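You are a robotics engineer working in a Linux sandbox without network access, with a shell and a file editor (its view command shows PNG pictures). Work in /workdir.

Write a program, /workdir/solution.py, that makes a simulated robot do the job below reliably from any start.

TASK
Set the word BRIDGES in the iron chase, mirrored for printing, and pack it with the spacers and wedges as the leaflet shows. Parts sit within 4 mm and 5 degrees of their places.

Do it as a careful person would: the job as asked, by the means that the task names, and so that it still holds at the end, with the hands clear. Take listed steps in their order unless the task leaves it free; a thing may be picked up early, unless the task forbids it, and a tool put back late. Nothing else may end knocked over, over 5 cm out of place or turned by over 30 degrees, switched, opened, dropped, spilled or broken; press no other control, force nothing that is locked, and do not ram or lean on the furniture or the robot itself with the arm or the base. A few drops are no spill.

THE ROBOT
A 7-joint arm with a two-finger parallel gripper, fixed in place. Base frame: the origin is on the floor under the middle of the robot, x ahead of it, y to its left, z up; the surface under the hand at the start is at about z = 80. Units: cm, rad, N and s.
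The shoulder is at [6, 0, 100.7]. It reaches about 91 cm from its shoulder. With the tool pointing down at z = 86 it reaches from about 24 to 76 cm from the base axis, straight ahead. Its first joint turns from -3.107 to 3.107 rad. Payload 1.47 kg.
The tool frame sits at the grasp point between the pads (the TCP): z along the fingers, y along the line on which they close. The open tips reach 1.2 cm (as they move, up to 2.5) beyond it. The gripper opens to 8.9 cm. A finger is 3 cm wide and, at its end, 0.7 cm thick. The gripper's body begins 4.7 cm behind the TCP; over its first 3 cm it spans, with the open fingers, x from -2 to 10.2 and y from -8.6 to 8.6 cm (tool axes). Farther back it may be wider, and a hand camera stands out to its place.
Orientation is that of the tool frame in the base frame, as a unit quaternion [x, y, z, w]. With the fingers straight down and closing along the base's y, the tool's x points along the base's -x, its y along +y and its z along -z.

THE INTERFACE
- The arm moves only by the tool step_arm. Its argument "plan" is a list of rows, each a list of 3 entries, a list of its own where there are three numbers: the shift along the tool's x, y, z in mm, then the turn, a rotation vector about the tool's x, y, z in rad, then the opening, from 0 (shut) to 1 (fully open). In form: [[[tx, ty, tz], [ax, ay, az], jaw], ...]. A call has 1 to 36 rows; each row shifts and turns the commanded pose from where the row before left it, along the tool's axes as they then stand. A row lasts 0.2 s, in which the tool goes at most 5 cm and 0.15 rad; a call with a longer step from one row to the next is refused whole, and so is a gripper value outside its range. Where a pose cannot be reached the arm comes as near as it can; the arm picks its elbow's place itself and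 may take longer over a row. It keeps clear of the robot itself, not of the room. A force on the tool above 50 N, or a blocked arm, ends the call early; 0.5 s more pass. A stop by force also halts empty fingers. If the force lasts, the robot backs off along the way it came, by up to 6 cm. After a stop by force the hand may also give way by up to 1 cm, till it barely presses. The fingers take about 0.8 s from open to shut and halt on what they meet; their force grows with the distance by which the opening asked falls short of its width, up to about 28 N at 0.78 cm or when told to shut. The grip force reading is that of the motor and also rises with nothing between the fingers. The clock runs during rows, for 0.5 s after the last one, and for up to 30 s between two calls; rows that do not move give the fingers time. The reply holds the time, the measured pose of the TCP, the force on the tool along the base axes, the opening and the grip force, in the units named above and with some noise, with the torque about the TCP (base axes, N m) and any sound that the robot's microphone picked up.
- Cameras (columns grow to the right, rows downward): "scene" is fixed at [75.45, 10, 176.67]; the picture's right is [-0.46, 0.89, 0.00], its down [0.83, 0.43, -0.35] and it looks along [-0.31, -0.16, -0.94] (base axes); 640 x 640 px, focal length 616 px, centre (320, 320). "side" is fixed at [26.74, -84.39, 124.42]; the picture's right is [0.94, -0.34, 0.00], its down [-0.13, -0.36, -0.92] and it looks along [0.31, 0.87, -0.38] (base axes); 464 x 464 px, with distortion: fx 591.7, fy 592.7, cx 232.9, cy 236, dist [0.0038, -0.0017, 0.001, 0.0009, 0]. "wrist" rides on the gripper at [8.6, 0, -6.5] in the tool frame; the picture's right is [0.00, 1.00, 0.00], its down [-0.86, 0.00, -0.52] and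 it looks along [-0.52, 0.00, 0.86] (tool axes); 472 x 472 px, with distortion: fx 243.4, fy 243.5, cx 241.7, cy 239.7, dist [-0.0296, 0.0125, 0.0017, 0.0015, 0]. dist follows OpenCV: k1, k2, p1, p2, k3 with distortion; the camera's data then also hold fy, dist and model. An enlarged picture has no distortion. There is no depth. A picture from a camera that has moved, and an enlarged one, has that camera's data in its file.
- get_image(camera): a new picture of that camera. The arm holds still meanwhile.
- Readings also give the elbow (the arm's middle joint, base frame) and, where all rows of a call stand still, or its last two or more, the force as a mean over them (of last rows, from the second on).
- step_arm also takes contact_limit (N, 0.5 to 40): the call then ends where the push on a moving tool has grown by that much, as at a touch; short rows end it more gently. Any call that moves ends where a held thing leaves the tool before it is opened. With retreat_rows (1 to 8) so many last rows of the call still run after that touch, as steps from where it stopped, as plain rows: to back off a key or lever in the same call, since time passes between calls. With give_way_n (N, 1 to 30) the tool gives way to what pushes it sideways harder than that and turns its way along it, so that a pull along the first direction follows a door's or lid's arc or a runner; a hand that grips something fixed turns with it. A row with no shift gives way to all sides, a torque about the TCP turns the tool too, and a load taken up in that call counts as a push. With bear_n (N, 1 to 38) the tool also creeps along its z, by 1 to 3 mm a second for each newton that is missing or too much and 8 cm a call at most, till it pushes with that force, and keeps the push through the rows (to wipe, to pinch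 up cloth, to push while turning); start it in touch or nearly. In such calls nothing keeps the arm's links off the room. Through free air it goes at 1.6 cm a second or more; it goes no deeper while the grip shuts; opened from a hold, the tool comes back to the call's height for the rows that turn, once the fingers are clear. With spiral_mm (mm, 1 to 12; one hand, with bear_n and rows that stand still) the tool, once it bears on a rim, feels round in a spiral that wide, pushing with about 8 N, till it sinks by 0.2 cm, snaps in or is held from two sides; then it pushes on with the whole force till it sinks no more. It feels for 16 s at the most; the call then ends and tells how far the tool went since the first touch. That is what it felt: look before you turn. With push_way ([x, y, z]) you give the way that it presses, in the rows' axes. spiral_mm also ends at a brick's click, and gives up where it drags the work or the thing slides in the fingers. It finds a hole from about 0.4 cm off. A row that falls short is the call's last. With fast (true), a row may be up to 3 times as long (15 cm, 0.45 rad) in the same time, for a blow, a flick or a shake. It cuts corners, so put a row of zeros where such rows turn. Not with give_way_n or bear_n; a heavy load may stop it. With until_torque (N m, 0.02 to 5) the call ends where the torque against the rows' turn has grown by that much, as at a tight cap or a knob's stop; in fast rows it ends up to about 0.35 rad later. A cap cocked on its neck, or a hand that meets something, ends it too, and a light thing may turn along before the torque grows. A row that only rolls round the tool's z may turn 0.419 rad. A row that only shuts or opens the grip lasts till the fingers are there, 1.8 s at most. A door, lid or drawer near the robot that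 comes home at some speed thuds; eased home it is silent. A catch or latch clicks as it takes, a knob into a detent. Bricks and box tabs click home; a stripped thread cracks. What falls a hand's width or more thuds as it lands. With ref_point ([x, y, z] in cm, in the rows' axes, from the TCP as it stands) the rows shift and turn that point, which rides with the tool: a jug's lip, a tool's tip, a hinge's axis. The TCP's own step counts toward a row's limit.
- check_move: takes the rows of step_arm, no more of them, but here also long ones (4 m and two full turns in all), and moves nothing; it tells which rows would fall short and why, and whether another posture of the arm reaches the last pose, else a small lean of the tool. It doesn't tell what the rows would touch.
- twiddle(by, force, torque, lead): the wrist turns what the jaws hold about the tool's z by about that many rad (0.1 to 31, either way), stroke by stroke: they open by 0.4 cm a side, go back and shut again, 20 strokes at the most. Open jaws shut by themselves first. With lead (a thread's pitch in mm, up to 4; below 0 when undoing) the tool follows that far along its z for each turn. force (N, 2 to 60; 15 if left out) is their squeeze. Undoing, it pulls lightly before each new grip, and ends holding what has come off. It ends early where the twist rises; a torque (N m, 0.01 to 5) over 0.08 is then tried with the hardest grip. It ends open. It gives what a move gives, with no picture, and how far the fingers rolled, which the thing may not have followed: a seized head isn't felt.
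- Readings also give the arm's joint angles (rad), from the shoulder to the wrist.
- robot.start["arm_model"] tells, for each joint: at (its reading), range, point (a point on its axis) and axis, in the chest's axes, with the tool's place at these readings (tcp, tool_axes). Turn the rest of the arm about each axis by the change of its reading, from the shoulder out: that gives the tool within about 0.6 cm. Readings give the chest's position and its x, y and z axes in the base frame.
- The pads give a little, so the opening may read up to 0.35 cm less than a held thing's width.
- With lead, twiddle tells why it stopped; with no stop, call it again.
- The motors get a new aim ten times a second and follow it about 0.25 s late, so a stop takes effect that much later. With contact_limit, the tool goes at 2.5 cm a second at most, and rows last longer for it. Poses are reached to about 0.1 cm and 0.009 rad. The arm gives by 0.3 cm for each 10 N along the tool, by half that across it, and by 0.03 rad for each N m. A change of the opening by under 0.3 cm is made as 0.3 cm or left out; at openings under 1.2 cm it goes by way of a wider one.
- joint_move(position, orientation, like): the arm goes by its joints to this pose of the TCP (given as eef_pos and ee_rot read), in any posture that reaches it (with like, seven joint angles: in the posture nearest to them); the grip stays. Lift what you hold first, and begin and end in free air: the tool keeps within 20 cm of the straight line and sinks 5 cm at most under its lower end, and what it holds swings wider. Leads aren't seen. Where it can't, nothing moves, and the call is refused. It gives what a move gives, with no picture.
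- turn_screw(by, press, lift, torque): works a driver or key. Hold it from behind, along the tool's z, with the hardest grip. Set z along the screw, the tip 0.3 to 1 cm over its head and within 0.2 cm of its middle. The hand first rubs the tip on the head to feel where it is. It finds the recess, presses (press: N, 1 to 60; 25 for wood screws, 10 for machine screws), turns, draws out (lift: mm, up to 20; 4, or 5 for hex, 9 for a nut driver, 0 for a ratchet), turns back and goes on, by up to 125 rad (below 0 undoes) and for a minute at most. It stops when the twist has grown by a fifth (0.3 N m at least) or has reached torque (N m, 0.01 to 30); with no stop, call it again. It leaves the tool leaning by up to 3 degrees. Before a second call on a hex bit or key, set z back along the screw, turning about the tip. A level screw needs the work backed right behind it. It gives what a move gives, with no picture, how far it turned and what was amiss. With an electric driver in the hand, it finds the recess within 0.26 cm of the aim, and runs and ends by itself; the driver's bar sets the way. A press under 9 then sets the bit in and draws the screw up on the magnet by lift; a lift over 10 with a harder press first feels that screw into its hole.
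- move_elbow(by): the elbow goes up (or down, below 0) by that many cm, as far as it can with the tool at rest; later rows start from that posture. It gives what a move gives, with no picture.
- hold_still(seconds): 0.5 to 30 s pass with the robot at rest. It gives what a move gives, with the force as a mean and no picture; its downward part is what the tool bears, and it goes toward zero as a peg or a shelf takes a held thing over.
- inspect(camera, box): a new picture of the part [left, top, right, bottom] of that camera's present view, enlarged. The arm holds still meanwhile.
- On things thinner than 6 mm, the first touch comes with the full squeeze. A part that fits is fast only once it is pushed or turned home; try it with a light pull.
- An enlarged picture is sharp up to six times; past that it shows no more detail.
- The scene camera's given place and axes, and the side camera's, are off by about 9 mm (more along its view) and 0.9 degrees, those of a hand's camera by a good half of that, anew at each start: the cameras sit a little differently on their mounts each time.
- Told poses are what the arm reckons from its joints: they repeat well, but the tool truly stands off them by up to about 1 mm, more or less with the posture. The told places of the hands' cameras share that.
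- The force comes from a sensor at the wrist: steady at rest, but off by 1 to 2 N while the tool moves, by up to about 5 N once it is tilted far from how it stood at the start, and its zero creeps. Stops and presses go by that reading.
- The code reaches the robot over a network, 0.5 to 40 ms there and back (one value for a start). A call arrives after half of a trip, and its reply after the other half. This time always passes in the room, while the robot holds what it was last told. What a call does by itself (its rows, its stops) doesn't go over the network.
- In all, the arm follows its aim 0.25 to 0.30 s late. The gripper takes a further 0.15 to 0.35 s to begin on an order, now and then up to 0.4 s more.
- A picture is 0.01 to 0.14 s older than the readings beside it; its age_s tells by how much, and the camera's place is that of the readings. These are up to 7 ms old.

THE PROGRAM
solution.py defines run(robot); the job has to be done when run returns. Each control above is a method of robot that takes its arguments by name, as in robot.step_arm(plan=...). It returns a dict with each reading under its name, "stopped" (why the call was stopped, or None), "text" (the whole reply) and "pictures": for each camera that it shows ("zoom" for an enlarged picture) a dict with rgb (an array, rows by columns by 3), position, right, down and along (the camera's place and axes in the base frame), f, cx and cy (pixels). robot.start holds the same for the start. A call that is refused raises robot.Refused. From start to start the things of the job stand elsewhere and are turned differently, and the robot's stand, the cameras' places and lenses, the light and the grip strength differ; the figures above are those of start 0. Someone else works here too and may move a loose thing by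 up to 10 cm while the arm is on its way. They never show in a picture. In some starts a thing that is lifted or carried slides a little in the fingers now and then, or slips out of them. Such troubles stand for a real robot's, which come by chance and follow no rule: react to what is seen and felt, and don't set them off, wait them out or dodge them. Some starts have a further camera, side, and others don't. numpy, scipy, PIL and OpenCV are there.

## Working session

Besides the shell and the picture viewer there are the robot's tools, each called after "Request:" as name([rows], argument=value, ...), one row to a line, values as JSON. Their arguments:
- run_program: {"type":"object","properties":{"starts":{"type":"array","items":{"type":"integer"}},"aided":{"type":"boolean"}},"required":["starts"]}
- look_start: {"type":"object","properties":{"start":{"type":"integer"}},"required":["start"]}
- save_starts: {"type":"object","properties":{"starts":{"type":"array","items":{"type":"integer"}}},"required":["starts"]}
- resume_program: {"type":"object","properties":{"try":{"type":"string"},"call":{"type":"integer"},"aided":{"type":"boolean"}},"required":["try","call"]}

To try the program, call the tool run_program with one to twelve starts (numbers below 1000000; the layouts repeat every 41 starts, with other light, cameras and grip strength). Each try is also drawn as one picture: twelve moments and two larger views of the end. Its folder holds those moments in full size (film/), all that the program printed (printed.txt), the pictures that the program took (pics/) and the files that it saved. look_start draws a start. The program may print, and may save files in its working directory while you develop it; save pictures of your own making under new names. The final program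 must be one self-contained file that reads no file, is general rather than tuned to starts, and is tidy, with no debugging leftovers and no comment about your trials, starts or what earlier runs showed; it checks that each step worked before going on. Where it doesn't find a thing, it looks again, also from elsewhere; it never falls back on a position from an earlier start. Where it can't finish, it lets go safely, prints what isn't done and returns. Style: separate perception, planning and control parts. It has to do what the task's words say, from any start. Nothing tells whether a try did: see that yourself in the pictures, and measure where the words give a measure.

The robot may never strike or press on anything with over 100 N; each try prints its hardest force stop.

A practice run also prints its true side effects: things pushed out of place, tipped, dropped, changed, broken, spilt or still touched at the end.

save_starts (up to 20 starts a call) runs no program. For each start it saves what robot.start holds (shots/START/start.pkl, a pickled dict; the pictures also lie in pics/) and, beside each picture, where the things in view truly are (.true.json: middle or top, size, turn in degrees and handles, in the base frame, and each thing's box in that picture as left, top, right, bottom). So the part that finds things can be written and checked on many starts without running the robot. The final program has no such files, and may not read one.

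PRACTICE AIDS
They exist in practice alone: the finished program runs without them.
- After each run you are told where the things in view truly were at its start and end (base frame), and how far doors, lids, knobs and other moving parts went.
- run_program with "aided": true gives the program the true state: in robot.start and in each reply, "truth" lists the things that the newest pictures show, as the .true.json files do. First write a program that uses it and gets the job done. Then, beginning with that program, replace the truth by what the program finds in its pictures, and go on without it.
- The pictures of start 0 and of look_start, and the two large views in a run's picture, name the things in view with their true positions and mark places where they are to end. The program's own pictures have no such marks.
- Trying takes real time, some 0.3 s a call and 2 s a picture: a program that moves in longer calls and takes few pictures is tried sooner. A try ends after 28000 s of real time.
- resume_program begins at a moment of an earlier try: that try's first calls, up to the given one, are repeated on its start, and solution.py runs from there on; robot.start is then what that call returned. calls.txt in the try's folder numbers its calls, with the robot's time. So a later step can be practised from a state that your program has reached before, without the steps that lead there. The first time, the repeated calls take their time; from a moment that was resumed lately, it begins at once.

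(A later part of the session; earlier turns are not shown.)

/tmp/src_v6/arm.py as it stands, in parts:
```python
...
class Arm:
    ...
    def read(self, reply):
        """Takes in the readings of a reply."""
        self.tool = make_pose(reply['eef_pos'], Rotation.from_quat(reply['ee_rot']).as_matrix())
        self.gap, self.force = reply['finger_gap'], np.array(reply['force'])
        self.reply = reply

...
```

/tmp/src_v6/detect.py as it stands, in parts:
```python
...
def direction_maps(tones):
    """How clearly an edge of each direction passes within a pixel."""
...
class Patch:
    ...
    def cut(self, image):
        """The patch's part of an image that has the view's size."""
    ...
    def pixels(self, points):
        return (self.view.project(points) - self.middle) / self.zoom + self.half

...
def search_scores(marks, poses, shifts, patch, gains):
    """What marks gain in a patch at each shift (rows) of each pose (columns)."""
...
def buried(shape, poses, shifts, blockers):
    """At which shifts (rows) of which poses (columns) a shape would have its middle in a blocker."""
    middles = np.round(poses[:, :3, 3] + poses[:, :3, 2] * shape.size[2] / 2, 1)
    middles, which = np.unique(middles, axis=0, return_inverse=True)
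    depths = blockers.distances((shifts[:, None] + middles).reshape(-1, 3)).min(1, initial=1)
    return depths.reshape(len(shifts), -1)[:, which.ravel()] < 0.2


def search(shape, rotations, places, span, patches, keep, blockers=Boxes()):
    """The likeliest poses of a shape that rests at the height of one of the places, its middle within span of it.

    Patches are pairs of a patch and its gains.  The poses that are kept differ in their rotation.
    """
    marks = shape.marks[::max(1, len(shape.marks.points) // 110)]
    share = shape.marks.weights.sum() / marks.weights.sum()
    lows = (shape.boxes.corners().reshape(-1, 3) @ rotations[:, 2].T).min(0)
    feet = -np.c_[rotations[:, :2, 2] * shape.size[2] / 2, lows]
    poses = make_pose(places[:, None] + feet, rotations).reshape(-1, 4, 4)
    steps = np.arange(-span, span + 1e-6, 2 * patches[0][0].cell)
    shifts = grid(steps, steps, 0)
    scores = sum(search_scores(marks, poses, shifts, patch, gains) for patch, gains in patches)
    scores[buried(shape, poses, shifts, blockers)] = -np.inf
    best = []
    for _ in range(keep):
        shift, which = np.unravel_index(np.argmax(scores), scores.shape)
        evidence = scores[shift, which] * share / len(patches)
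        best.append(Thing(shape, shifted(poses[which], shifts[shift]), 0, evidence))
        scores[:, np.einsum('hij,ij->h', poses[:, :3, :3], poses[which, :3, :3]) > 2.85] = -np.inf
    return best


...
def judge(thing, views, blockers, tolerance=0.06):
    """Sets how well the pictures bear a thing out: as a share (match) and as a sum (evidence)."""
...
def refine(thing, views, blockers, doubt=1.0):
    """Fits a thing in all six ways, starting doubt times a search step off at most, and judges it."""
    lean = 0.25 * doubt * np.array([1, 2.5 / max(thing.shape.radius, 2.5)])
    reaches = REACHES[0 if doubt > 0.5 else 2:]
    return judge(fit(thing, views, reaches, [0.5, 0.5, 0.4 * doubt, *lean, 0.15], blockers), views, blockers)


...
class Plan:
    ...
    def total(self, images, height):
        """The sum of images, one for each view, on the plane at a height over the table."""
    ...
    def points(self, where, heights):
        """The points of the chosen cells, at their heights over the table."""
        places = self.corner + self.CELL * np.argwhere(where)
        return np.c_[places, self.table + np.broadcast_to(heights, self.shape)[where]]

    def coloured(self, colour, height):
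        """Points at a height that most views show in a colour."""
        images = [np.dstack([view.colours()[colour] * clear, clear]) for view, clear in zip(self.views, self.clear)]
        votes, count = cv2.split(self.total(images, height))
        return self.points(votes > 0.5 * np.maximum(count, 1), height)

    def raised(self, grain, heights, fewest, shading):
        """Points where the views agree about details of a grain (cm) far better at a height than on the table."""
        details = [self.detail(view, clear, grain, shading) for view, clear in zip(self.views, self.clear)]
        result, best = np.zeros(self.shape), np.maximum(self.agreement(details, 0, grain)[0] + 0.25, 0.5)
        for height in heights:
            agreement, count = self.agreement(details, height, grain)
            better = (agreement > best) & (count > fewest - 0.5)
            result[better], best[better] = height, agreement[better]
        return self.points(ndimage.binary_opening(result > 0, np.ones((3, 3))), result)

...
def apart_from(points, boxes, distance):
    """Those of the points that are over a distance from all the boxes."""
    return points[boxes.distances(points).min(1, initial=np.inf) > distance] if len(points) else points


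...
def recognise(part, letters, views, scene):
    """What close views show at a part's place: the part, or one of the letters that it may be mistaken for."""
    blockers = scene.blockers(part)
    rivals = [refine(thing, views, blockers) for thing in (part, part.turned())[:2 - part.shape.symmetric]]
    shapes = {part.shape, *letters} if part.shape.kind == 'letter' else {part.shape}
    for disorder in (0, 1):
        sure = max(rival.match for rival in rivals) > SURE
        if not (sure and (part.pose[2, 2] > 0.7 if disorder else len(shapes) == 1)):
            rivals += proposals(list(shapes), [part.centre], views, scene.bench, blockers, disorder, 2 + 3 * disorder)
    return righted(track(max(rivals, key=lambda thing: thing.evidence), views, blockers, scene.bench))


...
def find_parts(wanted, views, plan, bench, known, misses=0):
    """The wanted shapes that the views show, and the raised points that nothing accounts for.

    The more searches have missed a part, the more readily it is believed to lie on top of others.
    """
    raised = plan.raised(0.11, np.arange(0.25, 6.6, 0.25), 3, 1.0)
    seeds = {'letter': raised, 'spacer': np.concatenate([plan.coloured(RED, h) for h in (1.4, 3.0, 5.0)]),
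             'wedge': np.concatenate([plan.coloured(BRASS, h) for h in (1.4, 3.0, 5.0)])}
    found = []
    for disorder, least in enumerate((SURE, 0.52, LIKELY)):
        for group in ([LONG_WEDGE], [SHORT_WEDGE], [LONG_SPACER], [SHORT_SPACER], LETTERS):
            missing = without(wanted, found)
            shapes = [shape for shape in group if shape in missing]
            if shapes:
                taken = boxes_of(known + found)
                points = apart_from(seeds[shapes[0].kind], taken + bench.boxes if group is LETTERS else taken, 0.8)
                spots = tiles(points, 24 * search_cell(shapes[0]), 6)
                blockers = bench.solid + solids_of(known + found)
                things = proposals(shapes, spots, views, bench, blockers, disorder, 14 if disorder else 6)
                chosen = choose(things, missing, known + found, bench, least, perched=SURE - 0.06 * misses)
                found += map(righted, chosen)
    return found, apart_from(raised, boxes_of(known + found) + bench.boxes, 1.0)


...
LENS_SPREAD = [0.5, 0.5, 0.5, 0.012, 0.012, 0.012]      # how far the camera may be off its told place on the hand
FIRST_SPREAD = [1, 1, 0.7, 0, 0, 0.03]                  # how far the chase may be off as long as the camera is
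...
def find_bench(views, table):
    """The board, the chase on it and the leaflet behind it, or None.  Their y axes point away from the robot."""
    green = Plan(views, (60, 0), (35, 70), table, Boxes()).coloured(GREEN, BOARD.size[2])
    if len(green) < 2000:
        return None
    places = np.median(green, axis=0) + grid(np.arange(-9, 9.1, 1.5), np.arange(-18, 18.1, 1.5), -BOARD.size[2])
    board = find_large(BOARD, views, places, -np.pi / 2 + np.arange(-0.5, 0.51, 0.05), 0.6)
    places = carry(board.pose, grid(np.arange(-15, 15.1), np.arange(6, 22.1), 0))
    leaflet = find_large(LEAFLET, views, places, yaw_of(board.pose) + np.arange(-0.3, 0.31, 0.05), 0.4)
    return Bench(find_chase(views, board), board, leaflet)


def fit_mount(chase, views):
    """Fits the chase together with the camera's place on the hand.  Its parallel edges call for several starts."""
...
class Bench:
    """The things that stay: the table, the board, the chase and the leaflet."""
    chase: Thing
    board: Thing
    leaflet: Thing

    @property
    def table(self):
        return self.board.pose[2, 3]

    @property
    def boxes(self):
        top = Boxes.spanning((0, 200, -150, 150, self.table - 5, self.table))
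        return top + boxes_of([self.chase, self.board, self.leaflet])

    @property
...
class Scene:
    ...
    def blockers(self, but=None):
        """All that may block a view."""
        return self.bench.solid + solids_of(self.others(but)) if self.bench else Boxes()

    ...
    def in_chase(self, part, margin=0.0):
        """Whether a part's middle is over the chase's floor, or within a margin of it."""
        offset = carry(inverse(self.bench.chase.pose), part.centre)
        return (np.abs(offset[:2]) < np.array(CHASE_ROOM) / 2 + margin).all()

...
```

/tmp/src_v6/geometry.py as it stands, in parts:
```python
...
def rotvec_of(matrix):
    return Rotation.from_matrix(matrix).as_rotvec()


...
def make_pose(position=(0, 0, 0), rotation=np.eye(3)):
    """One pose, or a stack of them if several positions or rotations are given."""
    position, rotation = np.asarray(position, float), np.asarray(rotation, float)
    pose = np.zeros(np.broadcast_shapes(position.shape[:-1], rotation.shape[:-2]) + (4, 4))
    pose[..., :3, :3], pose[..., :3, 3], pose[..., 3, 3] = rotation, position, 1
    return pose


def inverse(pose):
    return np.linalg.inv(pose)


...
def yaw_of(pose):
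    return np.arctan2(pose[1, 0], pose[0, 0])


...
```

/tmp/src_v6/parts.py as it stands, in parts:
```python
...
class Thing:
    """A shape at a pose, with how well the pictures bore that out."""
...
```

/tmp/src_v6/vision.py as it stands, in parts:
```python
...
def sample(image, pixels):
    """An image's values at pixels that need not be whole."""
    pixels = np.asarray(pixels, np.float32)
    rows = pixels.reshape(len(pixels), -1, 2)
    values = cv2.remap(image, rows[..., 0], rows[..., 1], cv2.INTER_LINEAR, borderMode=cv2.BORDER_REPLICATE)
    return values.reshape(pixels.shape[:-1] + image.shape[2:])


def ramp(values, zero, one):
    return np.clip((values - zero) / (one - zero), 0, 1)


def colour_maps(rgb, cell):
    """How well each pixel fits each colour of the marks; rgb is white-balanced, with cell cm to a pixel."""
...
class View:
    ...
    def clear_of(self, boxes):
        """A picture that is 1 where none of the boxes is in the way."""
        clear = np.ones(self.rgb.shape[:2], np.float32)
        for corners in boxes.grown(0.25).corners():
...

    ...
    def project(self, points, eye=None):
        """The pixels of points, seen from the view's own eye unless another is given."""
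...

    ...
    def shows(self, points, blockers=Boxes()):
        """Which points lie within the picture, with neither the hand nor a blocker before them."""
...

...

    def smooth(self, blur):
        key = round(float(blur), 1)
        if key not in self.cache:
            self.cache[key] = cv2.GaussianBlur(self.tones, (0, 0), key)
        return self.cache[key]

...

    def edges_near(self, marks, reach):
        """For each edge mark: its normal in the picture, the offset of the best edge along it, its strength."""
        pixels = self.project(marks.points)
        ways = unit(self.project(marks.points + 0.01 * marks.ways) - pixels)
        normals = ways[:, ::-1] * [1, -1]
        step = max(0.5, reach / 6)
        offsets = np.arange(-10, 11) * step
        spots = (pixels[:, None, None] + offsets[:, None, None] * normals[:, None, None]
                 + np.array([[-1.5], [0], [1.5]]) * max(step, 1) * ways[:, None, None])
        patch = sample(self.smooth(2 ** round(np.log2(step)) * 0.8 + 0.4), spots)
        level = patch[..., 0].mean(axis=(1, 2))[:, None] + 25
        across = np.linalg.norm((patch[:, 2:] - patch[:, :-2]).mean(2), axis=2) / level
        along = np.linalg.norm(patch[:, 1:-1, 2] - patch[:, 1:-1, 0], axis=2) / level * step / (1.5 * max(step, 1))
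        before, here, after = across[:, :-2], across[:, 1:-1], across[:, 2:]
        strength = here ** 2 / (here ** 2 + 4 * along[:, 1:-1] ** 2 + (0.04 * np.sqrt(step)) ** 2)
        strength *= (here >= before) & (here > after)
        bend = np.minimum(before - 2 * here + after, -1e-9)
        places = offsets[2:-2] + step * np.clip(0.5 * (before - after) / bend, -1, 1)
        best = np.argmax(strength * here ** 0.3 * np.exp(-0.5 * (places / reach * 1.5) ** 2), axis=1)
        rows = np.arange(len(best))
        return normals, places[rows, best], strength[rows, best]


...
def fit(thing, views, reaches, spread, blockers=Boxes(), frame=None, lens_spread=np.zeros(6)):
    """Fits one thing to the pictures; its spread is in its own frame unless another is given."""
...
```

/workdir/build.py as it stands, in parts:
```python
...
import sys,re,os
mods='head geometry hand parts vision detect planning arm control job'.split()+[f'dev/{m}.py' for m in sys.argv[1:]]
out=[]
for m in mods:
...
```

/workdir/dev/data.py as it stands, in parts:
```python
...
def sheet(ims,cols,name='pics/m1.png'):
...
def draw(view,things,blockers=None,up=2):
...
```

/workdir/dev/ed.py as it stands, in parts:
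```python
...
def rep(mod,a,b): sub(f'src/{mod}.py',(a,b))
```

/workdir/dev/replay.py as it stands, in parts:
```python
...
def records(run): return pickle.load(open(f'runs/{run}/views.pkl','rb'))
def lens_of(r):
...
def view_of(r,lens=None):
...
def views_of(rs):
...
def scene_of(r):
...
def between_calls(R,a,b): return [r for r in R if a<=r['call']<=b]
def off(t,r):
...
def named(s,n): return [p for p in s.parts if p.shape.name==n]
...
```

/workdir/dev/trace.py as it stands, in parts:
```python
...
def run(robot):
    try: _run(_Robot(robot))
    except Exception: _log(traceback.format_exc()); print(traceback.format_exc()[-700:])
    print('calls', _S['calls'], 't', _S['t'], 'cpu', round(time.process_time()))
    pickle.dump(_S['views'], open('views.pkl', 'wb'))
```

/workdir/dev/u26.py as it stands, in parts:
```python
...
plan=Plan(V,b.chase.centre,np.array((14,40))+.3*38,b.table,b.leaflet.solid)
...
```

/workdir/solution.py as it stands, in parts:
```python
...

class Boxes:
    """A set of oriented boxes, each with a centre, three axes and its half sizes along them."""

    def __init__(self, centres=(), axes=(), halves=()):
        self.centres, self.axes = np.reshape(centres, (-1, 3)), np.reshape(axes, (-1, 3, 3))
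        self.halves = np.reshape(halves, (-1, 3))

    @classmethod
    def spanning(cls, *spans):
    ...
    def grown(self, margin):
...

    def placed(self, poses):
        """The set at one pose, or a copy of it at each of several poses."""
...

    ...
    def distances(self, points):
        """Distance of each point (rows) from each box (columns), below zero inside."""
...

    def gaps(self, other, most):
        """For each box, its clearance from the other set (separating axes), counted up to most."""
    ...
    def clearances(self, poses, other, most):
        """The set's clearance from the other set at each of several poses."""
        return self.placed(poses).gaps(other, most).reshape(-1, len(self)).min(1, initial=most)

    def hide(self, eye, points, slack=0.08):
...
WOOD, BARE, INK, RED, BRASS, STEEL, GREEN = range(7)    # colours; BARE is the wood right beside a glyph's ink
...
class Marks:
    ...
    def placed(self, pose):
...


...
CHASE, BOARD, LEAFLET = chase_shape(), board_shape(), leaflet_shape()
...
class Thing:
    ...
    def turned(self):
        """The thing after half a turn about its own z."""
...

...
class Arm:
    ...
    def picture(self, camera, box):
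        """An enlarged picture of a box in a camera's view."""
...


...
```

```bash
cd /workdir; sed -n '253,273p' runs/023_start21/trace.txt | cut -c1-170 | grep -v "> "; grep -n "long spacer \[" runs/023_start21/trace.txt | head -5 | cut -c1-150; cat > dev/u27.py <<'EOF'
from replay import *
R=records('023_start21'); ims=[]
for a,b in ((508,514),(569,575)):
    rs=between_calls(R,a+1,b); V=views_of(rs); s=scene_of(rs[-1]); p=min(named(s,'long spacer'),key=lambda p:s.in_chase(p)); bl=s.blockers(p); print(len(V),off(p,rs[-1]))
    o=[]
    for d in (0,-1.2,-.6,.6,1.2):
        f=refine(Thing(p.shape,p.pose@make_pose(d*X)),V,bl); o.append(f); print('  ',d,off(f,rs[-1]),round(f.match,2),round(f.evidence,1))
    ims+=[cv2.resize(draw(v,[t],bl),(600,600)) for t in (o[0],max(o,key=lambda t:t.evidence)) for v in V[:2]]
sheet(ims,4)
EOF
python3 dev/u27.py
```

```text
 546   774 advance near spacer long spacer
 546   774  examine long spacer
 552   782   long spacer [55.4  -4.61 83.25] yaw -90 tilt 2 m0.65/15 true-off [-0.   -1.11  0.05] yaw -90.0 tilt 3 2 views
 552   782  pick long spacer
 552   782   False
 552   782  set_aside long spacer near spacer
 552   782   pick long spacer
 552   782    False
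 552   782   pick long spacer
 560   794    gap 1.33 open 2.5 stance [55.35  4.77 89.17  1.57 -0.48 -0.01] q [-0.3  0.3  0.6  2.  -0.7  1.2 -0.9]
 560   794   put_down
 561   794    held [ 0.05 -0.    0.07] [-0.   0.5 -0. ] long spacer [55.39 -4.6  86.06] yaw -90 tilt 3 m0.59/8 true-off [-0.01 -1.2  -0.04] yaw -90.0 tilt 3
 569   811 advance near spacer long spacer
 569   811  examine long spacer
 575   817   long spacer [ 39.65 -12.05  80.8 ] yaw 90 tilt 0 m0.67/15 true-off [ 0.05  1.15 -0.  ] yaw 90.0 tilt 0 2 views
 575   817  pick long spacer
 583   832   gap 1.33 open 2.5 stance [ 39.63 -12.05  86.43   1.58   0.    -0.  ] q [ 0.  -0.2 -0.4  2.6 -0.1  0.8 -1.8]
9: 101   106  long spacer [ 55.94 -28.7   82.34] yaw 90 tilt 0 m0.69/14 true-off [ 0.04 -0.9   0.04] yaw -90.0 tilt 0
10: 101   106  long spacer [ 60.68 -27.79  82.34] yaw 90 tilt 3 m0.70/13 true-off [0.08 0.01 0.04] yaw -90.0 tilt 0
22: 107   142   long spacer [ 60.62 -27.81  82.31] yaw 90 tilt 0 m0.82/24 true-off [ 0.02 -0.01  0.01] yaw -90.0 tilt 0 2 views
27: 118   158   held [ 0. -0. -0.] [ 0.   0.1 -0. ] long spacer [58.91 -3.71 86.13] yaw -90 tilt 3 m0.93/9 true-off [ 0.01 -0.01  0.03] yaw -90.0 tilt
235: 514   726   long spacer [ 55.93 -28.91  82.36] yaw 90 tilt 0 m0.65/18 true-off [ 0.03 -1.11  0.06] yaw -90.0 tilt 0 2 views
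2 [ 0.02 -0.96  0.03]
   0 [ 0.02 -1.09  0.07] 0.66 18.1
   -1.2 [ 0.02 -2.37  0.06] 0.61 15.9
   -0.6 [ 0.02 -1.64  0.07] 0.69 18.2
   0.6 [ 0.02 -0.02  0.06] 0.86 24.8
   1.2 [ 0.02 -0.02  0.06] 0.86 24.8
2 [-0.    1.16 -0.03]
   0 [ 0.06  1.15 -0.04] 0.67 15.3
   -1.2 [ 0.06 -0.07 -0.01] 0.85 20.4
   -0.6 [ 0.07  0.19 -0.05] 0.76 17.6
   0.6 [ 0.06  1.67 -0.04] 0.64 14.5
   1.2 [ 0.06  2.2  -0.04] 0.59 13.2
```

View /workdir/pics/m1.png

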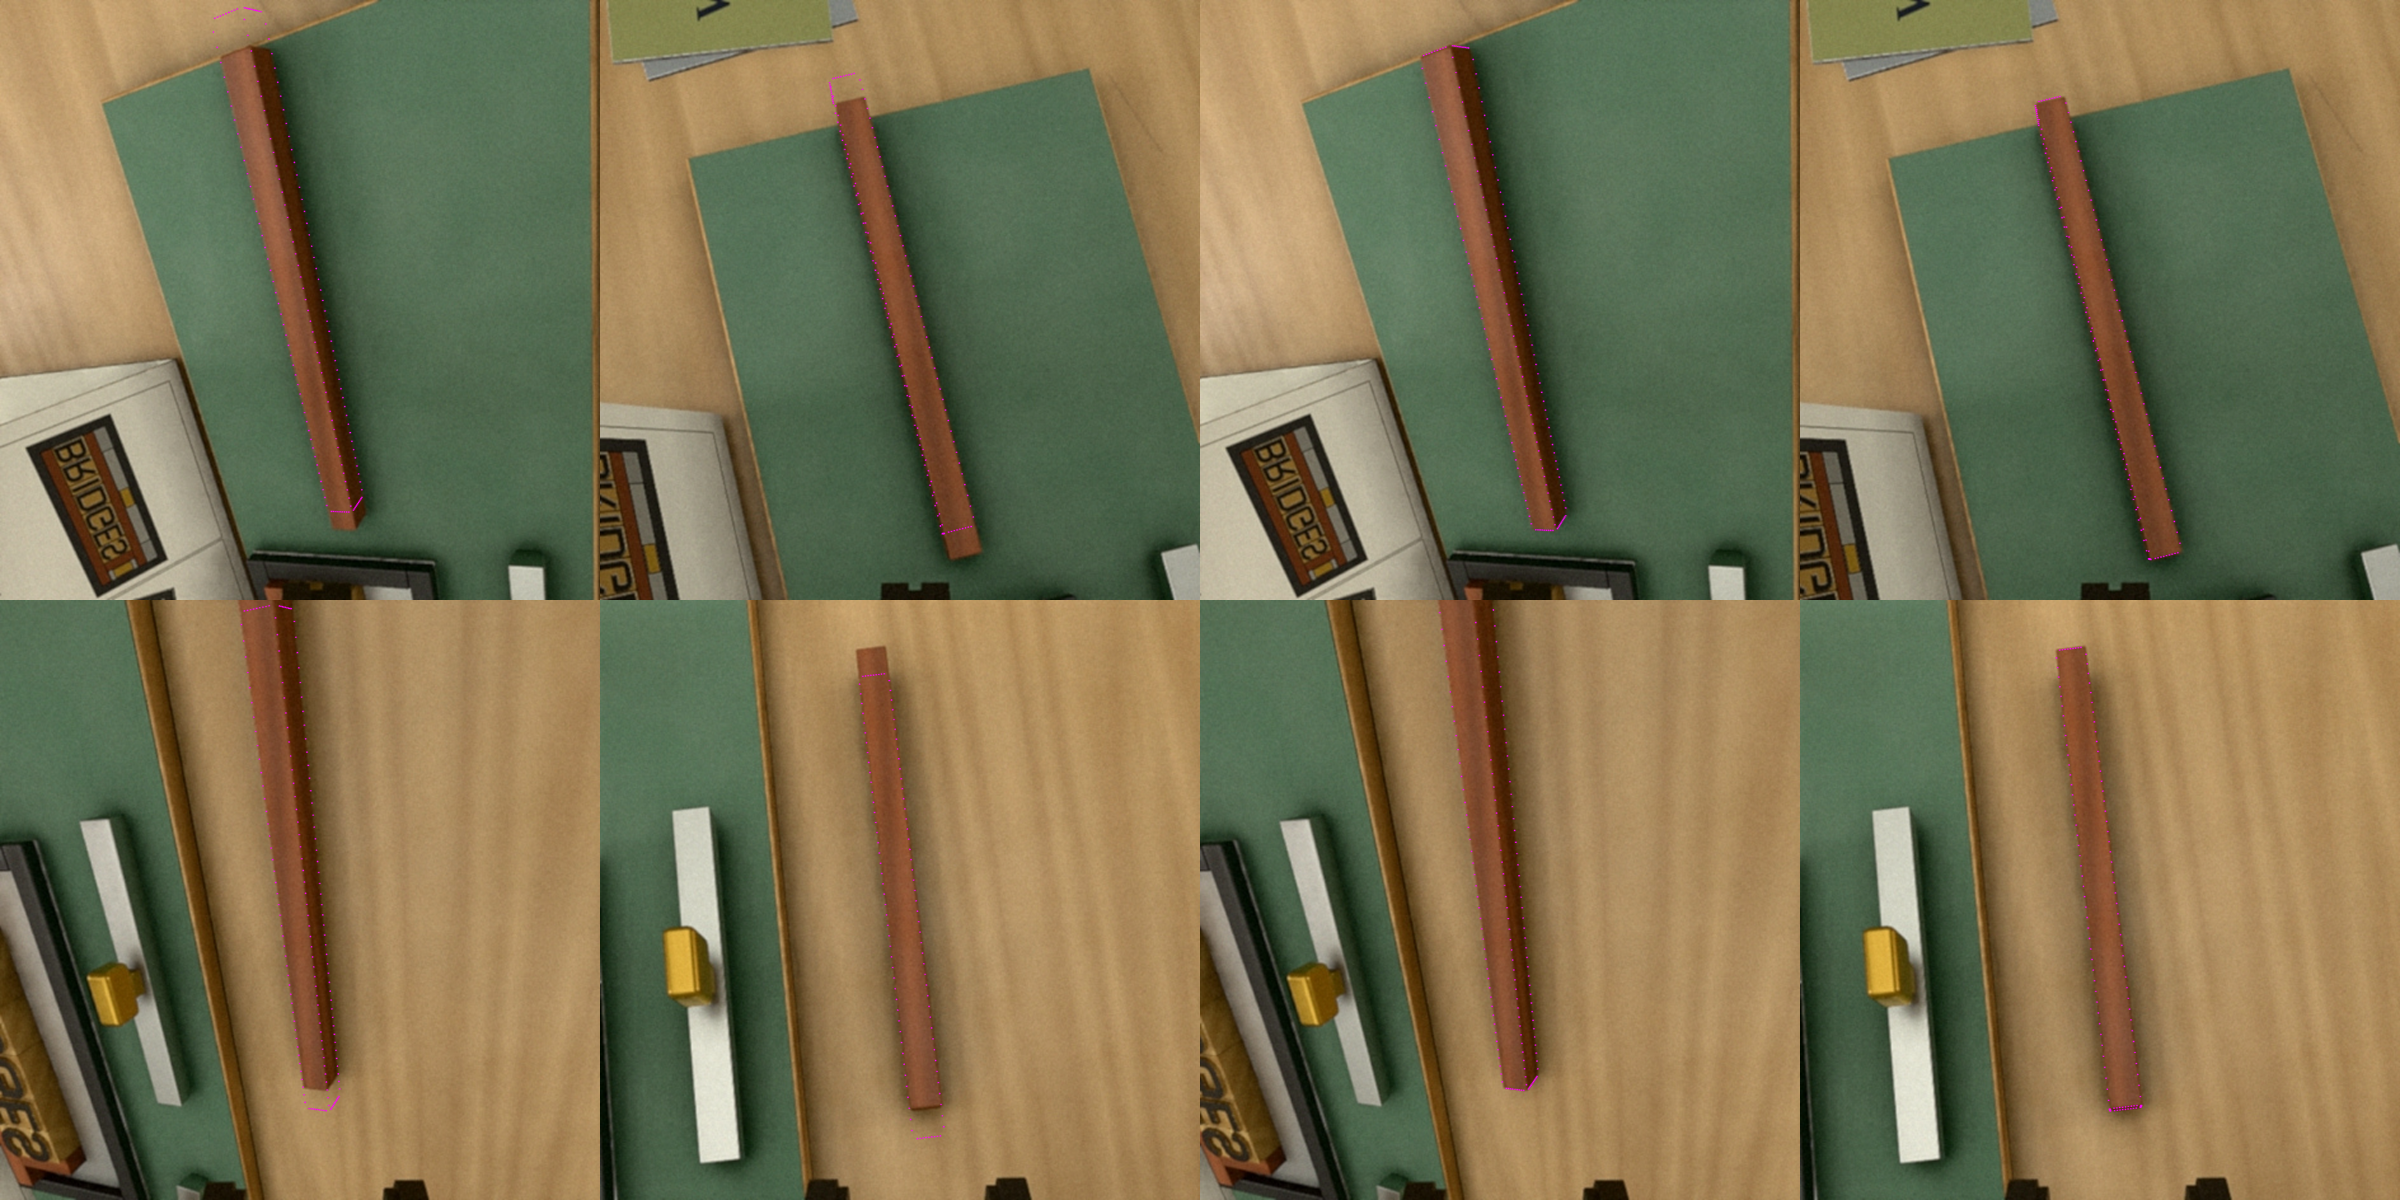

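```bash
cd /workdir; python3 dev/reg.py > /tmp/reg_before.txt 2>&1 & cd /workdir; sleep 5; cat dev/reg.py | head -40; grep -n "\.tones\|\.smooth\|\.colours()\|\.clear\b\|\.rgb\|clear_of" src/*.py | cut -c1-170; wait; cat /tmp/reg_before.txt | cut -c1-200 | head -40
```

```text
"""regression digest: python3 dev/reg.py out.txt"""
from replay import *
import itertools
out=open(sys.argv[1],'w')
def P(*a): print(*a,file=out,flush=True)
def D(x): return np.round(np.asarray(x,float),4).tolist()
for sh in PARTS+[CHASE,BOARD,LEAFLET]: P(sh.name,[D(np.abs(c).sum()) for c in vars(sh.marks).values()],D(sh.boxes.corners().sum()),D(sh.solid.corners().sum()))
slots=layout()
for s in slots: P(s.name,D(s.place),D(s.on_way_in(1,(0.1,0.2))),s.dip,s.overrun,s.tilt,s.drop,D(s.slide))
run='019_start19'; R=records(run)
rs=[r for r in R if r['bench'] is None]; L=lens_of(rs[0]); V=[view_of(r,L) for r in rs]; b=find_bench(V,80.)
rs2=[r for r in R if r['bench'] is not None][:8]; V+=[view_of(r,L) for r in rs2]; calibrate(b,V); P([D(t.pose) for t in vars(b).values()],D(L.mount),D(L.white))
for run,a,c,half,dist in (('019_start19',38,104,(14,40),38),('018_start7',525,552,(8,8),27)):
    R=records(run); al=[r for r in between_calls(R,a,c) if r['bench'] is not None and r['radius']!=13.5]; rs=[r for r in al if r['radius']!=np.inf]; V=views_of(rs); s=scene_of(rs[0])
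    mid=np.mean([v.eye[:3,3]+v.eye[:3,2]*dist for v in V],0)
    plan=Plan(V,mid,np.array(half)+.3*dist,s.bench.table,s.bench.leaflet.solid)
    f,l=find_parts(without(PARTS,s.parts),V,plan,s.bench,s.parts); P([(t.shape.name,D(t.pose),D(t.match)) for t in f],len(l))
    s.parts+=f
    W=[r for r in al if r['radius']==np.inf]
    if W: P(D(find_clutter(views_of(W),s.bench,s.parts).centres))
    for sl,p in assign(slots,s).items():
        if p is None: continue
        P(sl.name,[(D(g.hold),D(g.merit)) for g in setting_grips(p,sl,s)[:2]],[(D(g.hold),D(g.merit)) for g in rolling_grips(p,s)[:2]],sl.is_filled_by(p,s.bench.chase),sl.is_near(p,s.bench.chase))
        g=next(staging_grips(p,s),None)
        if g:
            ld=landings(p,[g])[0][1]; P(D(g.hold),D(ld),D(next(free_spots(p,g,ld,s))),D(pinched(p,p.pose@g.hold,g)),sl.allows(g.hold,g.hold))
        d=drag_plan(p,s); P(d and [D(x) for x in d]); d=push_plan(p,sl,s); P(d and [D(x) for x in d]); P(D(settled(p)))
        now=np.array([45,0,110,0,0,0.]); st=list(itertools.islice(viewpoints(p.centre,[.2,.3,-1],20,[0,1.5],V[0].lens.mount,now,hand_boxes(0),s.obstacles(),s.blockers_at(p.centre)),3)); P(D(st))
        P(D(next(routes(now,st[0],hand_boxes(0),s.obstacles(),86),[])))
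    p=s.parts[3]; P([x.shape.name for x in hindrances(p,s.parts,s)]); t=recognise(p,LETTERS,best_views(V,p.centre,3,3,s.blockers(p)),s); P(t.shape.name,D(t.pose))
R=records('019_start0')
for r in [r for r in R if r['gap']>1][:8]:
    s=scene_of(r); v=view_of(r); p=min(s.parts,key=lambda p:np.linalg.norm(p.centre-r['tool'][:3,3])); P(D(fit_held(p,v,r['gap']).pose))
src/detect.py:29:        self.rgb = self.cut(view.rgb) / view.lens.white
src/detect.py:50:        return colour_maps(self.rgb, self.cell)
src/detect.py:54:        maps = np.r_[direction_maps(self.cut(self.view.tones)) - 0.3, self.colours() - 0.8]
src/detect.py:55:        return (maps * (self.cut(self.view.clear) > 0.99)).astype(np.float32)
src/detect.py:152:            colours = patch.colours().reshape(GREEN + 1, -1)
src/detect.py:196:        self.views, self.table, self.clear = views, table, [view.clear * view.clear_of(blockers) for view in views]
src/detect.py:220:        images = [np.dstack([view.colours()[colour] * clear, clear]) for view, clear in zip(self.views, self.clear)]
src/detect.py:226:        details = [self.detail(view, clear, grain, shading) for view, clear in zip(self.views, self.clear)]
src/detect.py:237:        fine, coarse = (cv2.GaussianBlur(view.tones, (0, 0), k * blur)[..., ::2] for k in (1, 2.7))
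src/detect.py:461:    white = np.median(np.concatenate([sample(view.rgb, view.project(floor))[view.shows(floor)] for view in views]), 0)
src/vision.py:52:        self.lens, self.rgb = lens, picture['rgb'].astype(np.float32)
src/vision.py:54:        self.size = np.array(self.rgb.shape[1::-1])
src/vision.py:57:        grey = self.rgb.mean(2, keepdims=True)
src/vision.py:58:        self.tones = np.dstack([grey, (self.rgb[..., :1] - self.rgb[..., 1:2]) * 0.9,
src/vision.py:59:                                (grey - self.rgb[..., 2:]) * 1.1])
src/vision.py:60:        self.clear = self.clear_of(self.hand)
src/vision.py:63:    def clear_of(self, boxes):
src/vision.py:65:        clear = np.ones(self.rgb.shape[:2], np.float32)
src/vision.py:102:            self.cache[key] = cv2.GaussianBlur(self.tones, (0, 0), key)
src/vision.py:107:            self.cache['colours'] = colour_maps(cv2.GaussianBlur(self.rgb, (0, 0), 1) / self.lens.white, 0.1)
src/vision.py:119:        patch = sample(self.smooth(2 ** round(np.log2(step)) * 0.8 + 0.4), spots)
Traceback (most recent call last):
  File "/workdir/dev/reg.py", line 4, in <module>
    out=open(sys.argv[1],'w')
             ~~~~~~~~^^^
IndexError: list index out of range
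```

```bash
cd /workdir; (time python3 dev/reg.py /tmp/reg_before.txt) 2>&1 | grep real; cat > /tmp/e6.py <<'EOF'
import sys; sys.path.insert(0,'dev')
from ed import *
rep('vision','''def ramp(values''','''def tones_of(rgb):
    """Brightness and two differences of hue."""
    return rgb @ np.float32([[1, 2.7, 1.1], [1, -2.7, 1.1], [1, 0, -2.2]]) / 3


def blurred(rgb, blur):
    return cv2.GaussianBlur(np.float32(rgb), (0, 0), blur)


def ramp(values''')
rep('vision',"lens, picture['rgb'].astype(np.float32)","lens, picture['rgb']")
cut('src/vision.py','        grey = self.rgb.mean(2','    @property\n    def eye','''
    def clear(self, blockers=Boxes()):
        """A picture that is 1 where neither the hand nor a blocker is in the way."""
        clear = np.ones(self.rgb.shape[:2], np.float32)
        for corners in (self.hand + blockers).grown(0.25).corners():
            outline = cv2.convexHull(np.clip(self.project(corners), -2e4, 2e4).astype(np.int32))
            cv2.fillConvexPoly(clear, outline, 0)
        return cv2.erode(clear, np.ones((5, 5), np.uint8), borderValue=0)

''')
cut('src/vision.py','    def smooth(self','    def edges_near','''    def tones_at(self, pixels, blur):
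        """The picture's tones at pixels, after a blur."""
        flat, rim = pixels.reshape(-1, 2), 3 * blur + 2
        (left, top), (right, bottom) = np.clip([flat.min(0) - rim, flat.max(0) + rim], 0, self.size - 1).astype(int)
        return tones_of(sample(blurred(self.rgb[top:bottom + 1, left:right + 1], blur), pixels - [left, top]))

''')
rep('vision','sample(self.smooth(2 ** round(np.log2(step)) * 0.8 + 0.4), spots)','self.tones_at(spots, 2 ** round(np.log2(step)) * 0.8 + 0.4)')
rep('detect','self.rgb = self.cut(view.rgb) / view.lens.white','self.rgb = self.cut(np.float32(view.rgb))')
rep('detect','return colour_maps(self.rgb, self.cell)','return colour_maps(self.rgb / self.view.lens.white, self.cell)')
rep('detect','direction_maps(self.cut(self.view.tones))','direction_maps(tones_of(self.rgb))')
rep('detect','self.cut(self.view.clear)','self.cut(self.view.clear())')
rep('detect','[view.clear * view.clear_of(blockers) for view in views]','[view.clear(blockers) > 0 for view in views]')
cut('src/detect.py','    def coloured(self','    def raised(','''    def coloured(self, colour, heights):
        """Points at some heights that most views show in a colour."""
        images = [np.dstack([colour_maps(blurred(view.rgb, 1) / view.lens.white, 0.1)[colour] * clear, clear])
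                  for view, clear in zip(self.views, self.clear)]
        polls = {height: cv2.split(self.total(images, height)) for height in heights}
        return np.concatenate([self.points(votes > 0.5 * np.maximum(count, 1), height)
                               for height, (votes, count) in polls.items()])

''')
rep('detect','(cv2.GaussianBlur(view.tones, (0, 0), k * blur)[..., ::2] for','(tones_of(blurred(view.rgb, k * blur))[..., ::2] for')
rep('detect','''    seeds = {'letter': raised, 'spacer': np.concatenate([plan.coloured(RED, h) for h in (1.4, 3.0, 5.0)]),
             'wedge': np.concatenate([plan.coloured(BRASS, h) for h in (1.4, 3.0, 5.0)])}
''','''    seeds = {'letter': raised, 'spacer': plan.coloured(RED, (1.4, 3, 5)), 'wedge': plan.coloured(BRASS, (1.4, 3, 5))}
''')
rep('detect','.coloured(GREEN, BOARD.size[2])','.coloured(GREEN, [BOARD.size[2]])')
rep('detect','''    white = np.median(np.concatenate([sample(view.rgb, view.project(floor))[view.shows(floor)] for view in views]), 0)
''','''    white = np.median(np.concatenate([sample(view.rgb, view.project(floor))[view.shows(floor)] for view in views]), 0)
''')
rep('detect','''    scores = sum(search_scores(marks, poses, shifts, patch, gains) for patch, gains in patches)
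    scores[buried(shape, poses, shifts, blockers)] = -np.inf
''','''    scores = np.hstack([np.where(buried(shape, lot, shifts, blockers), -np.inf,
                                 sum(search_scores(marks, lot, shifts, patch, gains) for patch, gains in patches))
                        for lot in lots_of(poses, 600)])
''')
rep('detect','''    return points[boxes.distances(points).min(1, initial=np.inf) > distance] if len(points) else points
''','''    return np.concatenate([lot[boxes.distances(lot).min(1, initial=np.inf) > distance] for lot in lots_of(points, 2000)])
'''.replace('''    return np.concatenate([lot[boxes.distances(lot).min(1, initial=np.inf) > distance] for lot in lots_of(points, 2000)])
''','''    lots = lots_of(points, 2000)
    return np.concatenate([lot[boxes.distances(lot).min(1, initial=np.inf) > distance] for lot in lots])
'''))
rep('geometry','''class Boxes:''','''def lots_of(rows, most):
    """An array in pieces of at most so many rows, to be worked on with little memory."""
    return np.array_split(rows, len(rows) // most + 1)


class Boxes:''')
rep('geometry','''        return self.placed(poses).gaps(other, most).reshape(-1, len(self)).min(1, initial=most)
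''','''        gaps = [self.placed(lot).gaps(other, most) for lot in lots_of(np.reshape(poses, (-1, 4, 4)), 200)]
        return np.concatenate(gaps).reshape(-1, len(self)).min(1, initial=most)
''')
rep('detect','''    rivals = [refine(thing, views, blockers) for thing in (part, part.turned())[:2 - part.shape.symmetric]]
''','''    offsets = np.arange(-9, 10) * 0.55 if part.shape.radius > 3 else [0]    # only its ends tell a long part's place
    starts = [Thing(part.shape, part.pose @ make_pose(offset * X)) for offset in offsets]
    rivals = [refine(start, views, blockers) for start in starts + [part.turned()] * (not part.shape.symmetric)]
''')
EOF
python3 /tmp/e6.py; python3 build.py; awk 'length>120' solution.py; (time python3 dev/reg.py /tmp/reg_after.txt) 2>&1 | grep -v "^user\|^sys" & timeout 500 python3 dev/u26.py 023_start22; wait; diff /tmp/reg_before.txt /tmp/reg_after.txt | grep -c '^<'; wc -l /tmp/reg_after.txt
```

```text
real	3m37.626s
2444 lines
undefined: set()
loaded 96 96
views 11 16 16 (472, 472, 3) 121 121
calibrated 124 252
  ['long wedge'] 34 disorder 0 2 s 142 252
  ['short wedge'] 45 disorder 0 2 s 142 252
  ['long spacer'] 17 disorder 0 2 s 151 252
  ['short spacer'] 46 disorder 0 1 s 151 252
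  ['letter B', 'letter R', 'letter I', 'letter D', 'letter G', 'letter E', 'letter S'] 49 disorder 0 14 s 151 252
  ['long wedge'] 33 disorder 1 6 s 151 252
  ['short wedge'] 40 disorder 1 10 s 151 252
  ['long spacer'] 17 disorder 1 6 s 154 252
  ['short spacer'] 43 disorder 1 14 s 154 252
  ['letter B', 'letter R', 'letter I', 'letter D', 'letter E', 'letter S'] 37 disorder 1 75 s 155 252
  ['short wedge'] 37 disorder 2 34 s 155 252

real	3m55.298s
  ['long spacer'] 17 disorder 2 48 s 159 252
  ['letter R', 'letter I', 'letter S'] 23 disorder 2 68 s 159 252
12 159 252
clutter 143 252
recal 134 264
89
207 /tmp/reg_after.txt
```

```bash
cd /workdir; python3 - <<'EOF'
import re, numpy as np
A=open('/tmp/reg_before.txt').read().split('\n'); B=open('/tmp/reg_after.txt').read().split('\n'); print(len(A),len(B))
num=lambda s:np.array([float(x) for x in re.findall(r'-?\d+\.?\d*(?:e-?\d+)?',s)])
for i,(a,b) in enumerate(zip(A,B)):
    if a!=b:
        x,y=num(a),num(b)
        if len(x)!=len(y): print(i,'len',len(x),len(y),a[:60])
        elif np.abs(x-y).max()>.03: print(i,round(np.abs(x-y).max(),3),a[:60])
EOF
cat > dev/u28.py <<'EOF'
from replay import *
import detect
for run in sys.argv[1:]:
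    R=records(run); r=R[3]; L=lens_of(r); V=[view_of(x,L) for x in R[:11]]; s=scene_of(r); T=R[10]['truth']['chase'][0]; Lg=lens_of(R[-1])
    old=detect.judge; n=[0]
    def j(*a):
        o=old(*a); n[0]+=1; d=inverse(L.told)@L.mount
        if n[0]<6: print('  start',n[0],round(o.match,2),d[:3,3],np.degrees(rotvec_of(d[:3,:3])),round(np.degrees(yaw_of(o.pose))+90,2))
        return o
    detect.judge=j; t=time.process_time(); c=fit_mount(s.bench.chase,V); detect.judge=old
    def rp(tag,c):
        d=inverse(L.told)@L.mount; print(run,tag,n[0],d[:3,3],np.degrees(rotvec_of(d[:3,:3])),c.centre-T['centre'],round(np.degrees(yaw_of(c.pose))+90,2),round(judge(c,V,Boxes(),.1).match,2),round(judge(c,V,Boxes()).match,2),round(time.process_time()-t))
    rp('mount',c)
    for k in range(2):
        c=fit(c,V,[.5,.4,.3,.2,.12,.1],FIRST_SPREAD,lens_spread=LENS_SPREAD); rp('again',c)
    d=inverse(L.told)@Lg.mount; print('   final in run',d[:3,3],np.degrees(rotvec_of(d[:3,:3])))
EOF
timeout 500 python3 dev/u28.py 023_start22 023_start54 023_start21
```

```text
208 208
28 1.999 [('long wedge', [[-0.0018, -0.9995, 0.0308, 47.4096], [1.0, 
59 3.557 [[-0.7071, 0.0, 0.7071, -1.7783], [0.0, 1.0, 0.0, 0.0], [-0.
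62 2.0 [[0.0, -0.9467, -0.3221, 50.922], [0.0, -0.3221, 0.9467, 22.
  start 1 0.85 [-0.04  0.09  0.07] [ 0.14 -0.61 -0.49] 0.65
023_start22 mount 1 [-0.06  0.1   0.09] [ 0.16 -0.56 -0.47] [-0.01  0.06  0.16] 0.64 0.85 0.79 1
023_start22 again 1 [-0.06  0.1   0.09] [ 0.16 -0.56 -0.47] [-0.01  0.06  0.16] 0.64 0.85 0.79 2
023_start22 again 1 [-0.06  0.1   0.09] [ 0.16 -0.56 -0.47] [-0.01  0.06  0.16] 0.64 0.85 0.79 3
   final in run [0.03 0.15 0.2 ] [ 0.3  -0.93 -0.01]
  start 1 0.89 [ 0.3  -0.08 -0.25] [ 0.76  0.23 -0.07] 0.08
023_start54 mount 1 [ 0.31 -0.11 -0.33] [ 0.67  0.22 -0.08] [-0.01  0.05  0.11] 0.08 0.88 0.86 1
023_start54 again 1 [ 0.31 -0.11 -0.33] [ 0.67  0.22 -0.08] [-0.01  0.05  0.11] 0.09 0.88 0.86 2
023_start54 again 1 [ 0.31 -0.11 -0.33] [ 0.67  0.22 -0.08] [-0.01  0.05  0.11] 0.09 0.88 0.86 3
   final in run [ 0.3  -0.13 -0.24] [ 0.67  0.23 -0.03]
  start 1 0.85 [-0.06 -0.1   0.22] [-0.2   0.54  0.44] 0.01
023_start21 mount 1 [-0.07 -0.1   0.25] [-0.18  0.57  0.45] [0.03 0.03 0.1 ] 0.01 0.85 0.8 1
023_start21 again 1 [-0.07 -0.1   0.25] [-0.18  0.57  0.45] [0.03 0.03 0.1 ] 0.01 0.85 0.8 2
023_start21 again 1 [-0.07 -0.1   0.25] [-0.18  0.57  0.45] [0.03 0.03 0.1 ] 0.01 0.85 0.8 3
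   final in run [-0.08 -0.1   0.24] [-0.21  0.59  0.42]
```

```bash
cd /workdir; sed -i "s/'cpu', round(time.process_time()))/'cpu', round(time.process_time()), 'MB', __import__('resource').getrusage(0).ru_maxrss \/\/ 1024)/" dev/trace.py; rm -rf /tmp/src_v7; cp -r src /tmp/src_v7; python3 build.py chaos trace; tail -4 solution.py
```

```text
2553 lines
undefined: set()
    try: _run(_Robot(robot))
    except Exception: _log(traceback.format_exc()); print(traceback.format_exc()[-700:])
    print('calls', _S['calls'], 't', _S['t'], 'cpu', round(time.process_time()), 'MB', __import__('resource').getrusage(0).ru_maxrss // 1024)
    pickle.dump(_S['views'], open('views.pkl', 'wb'))
```

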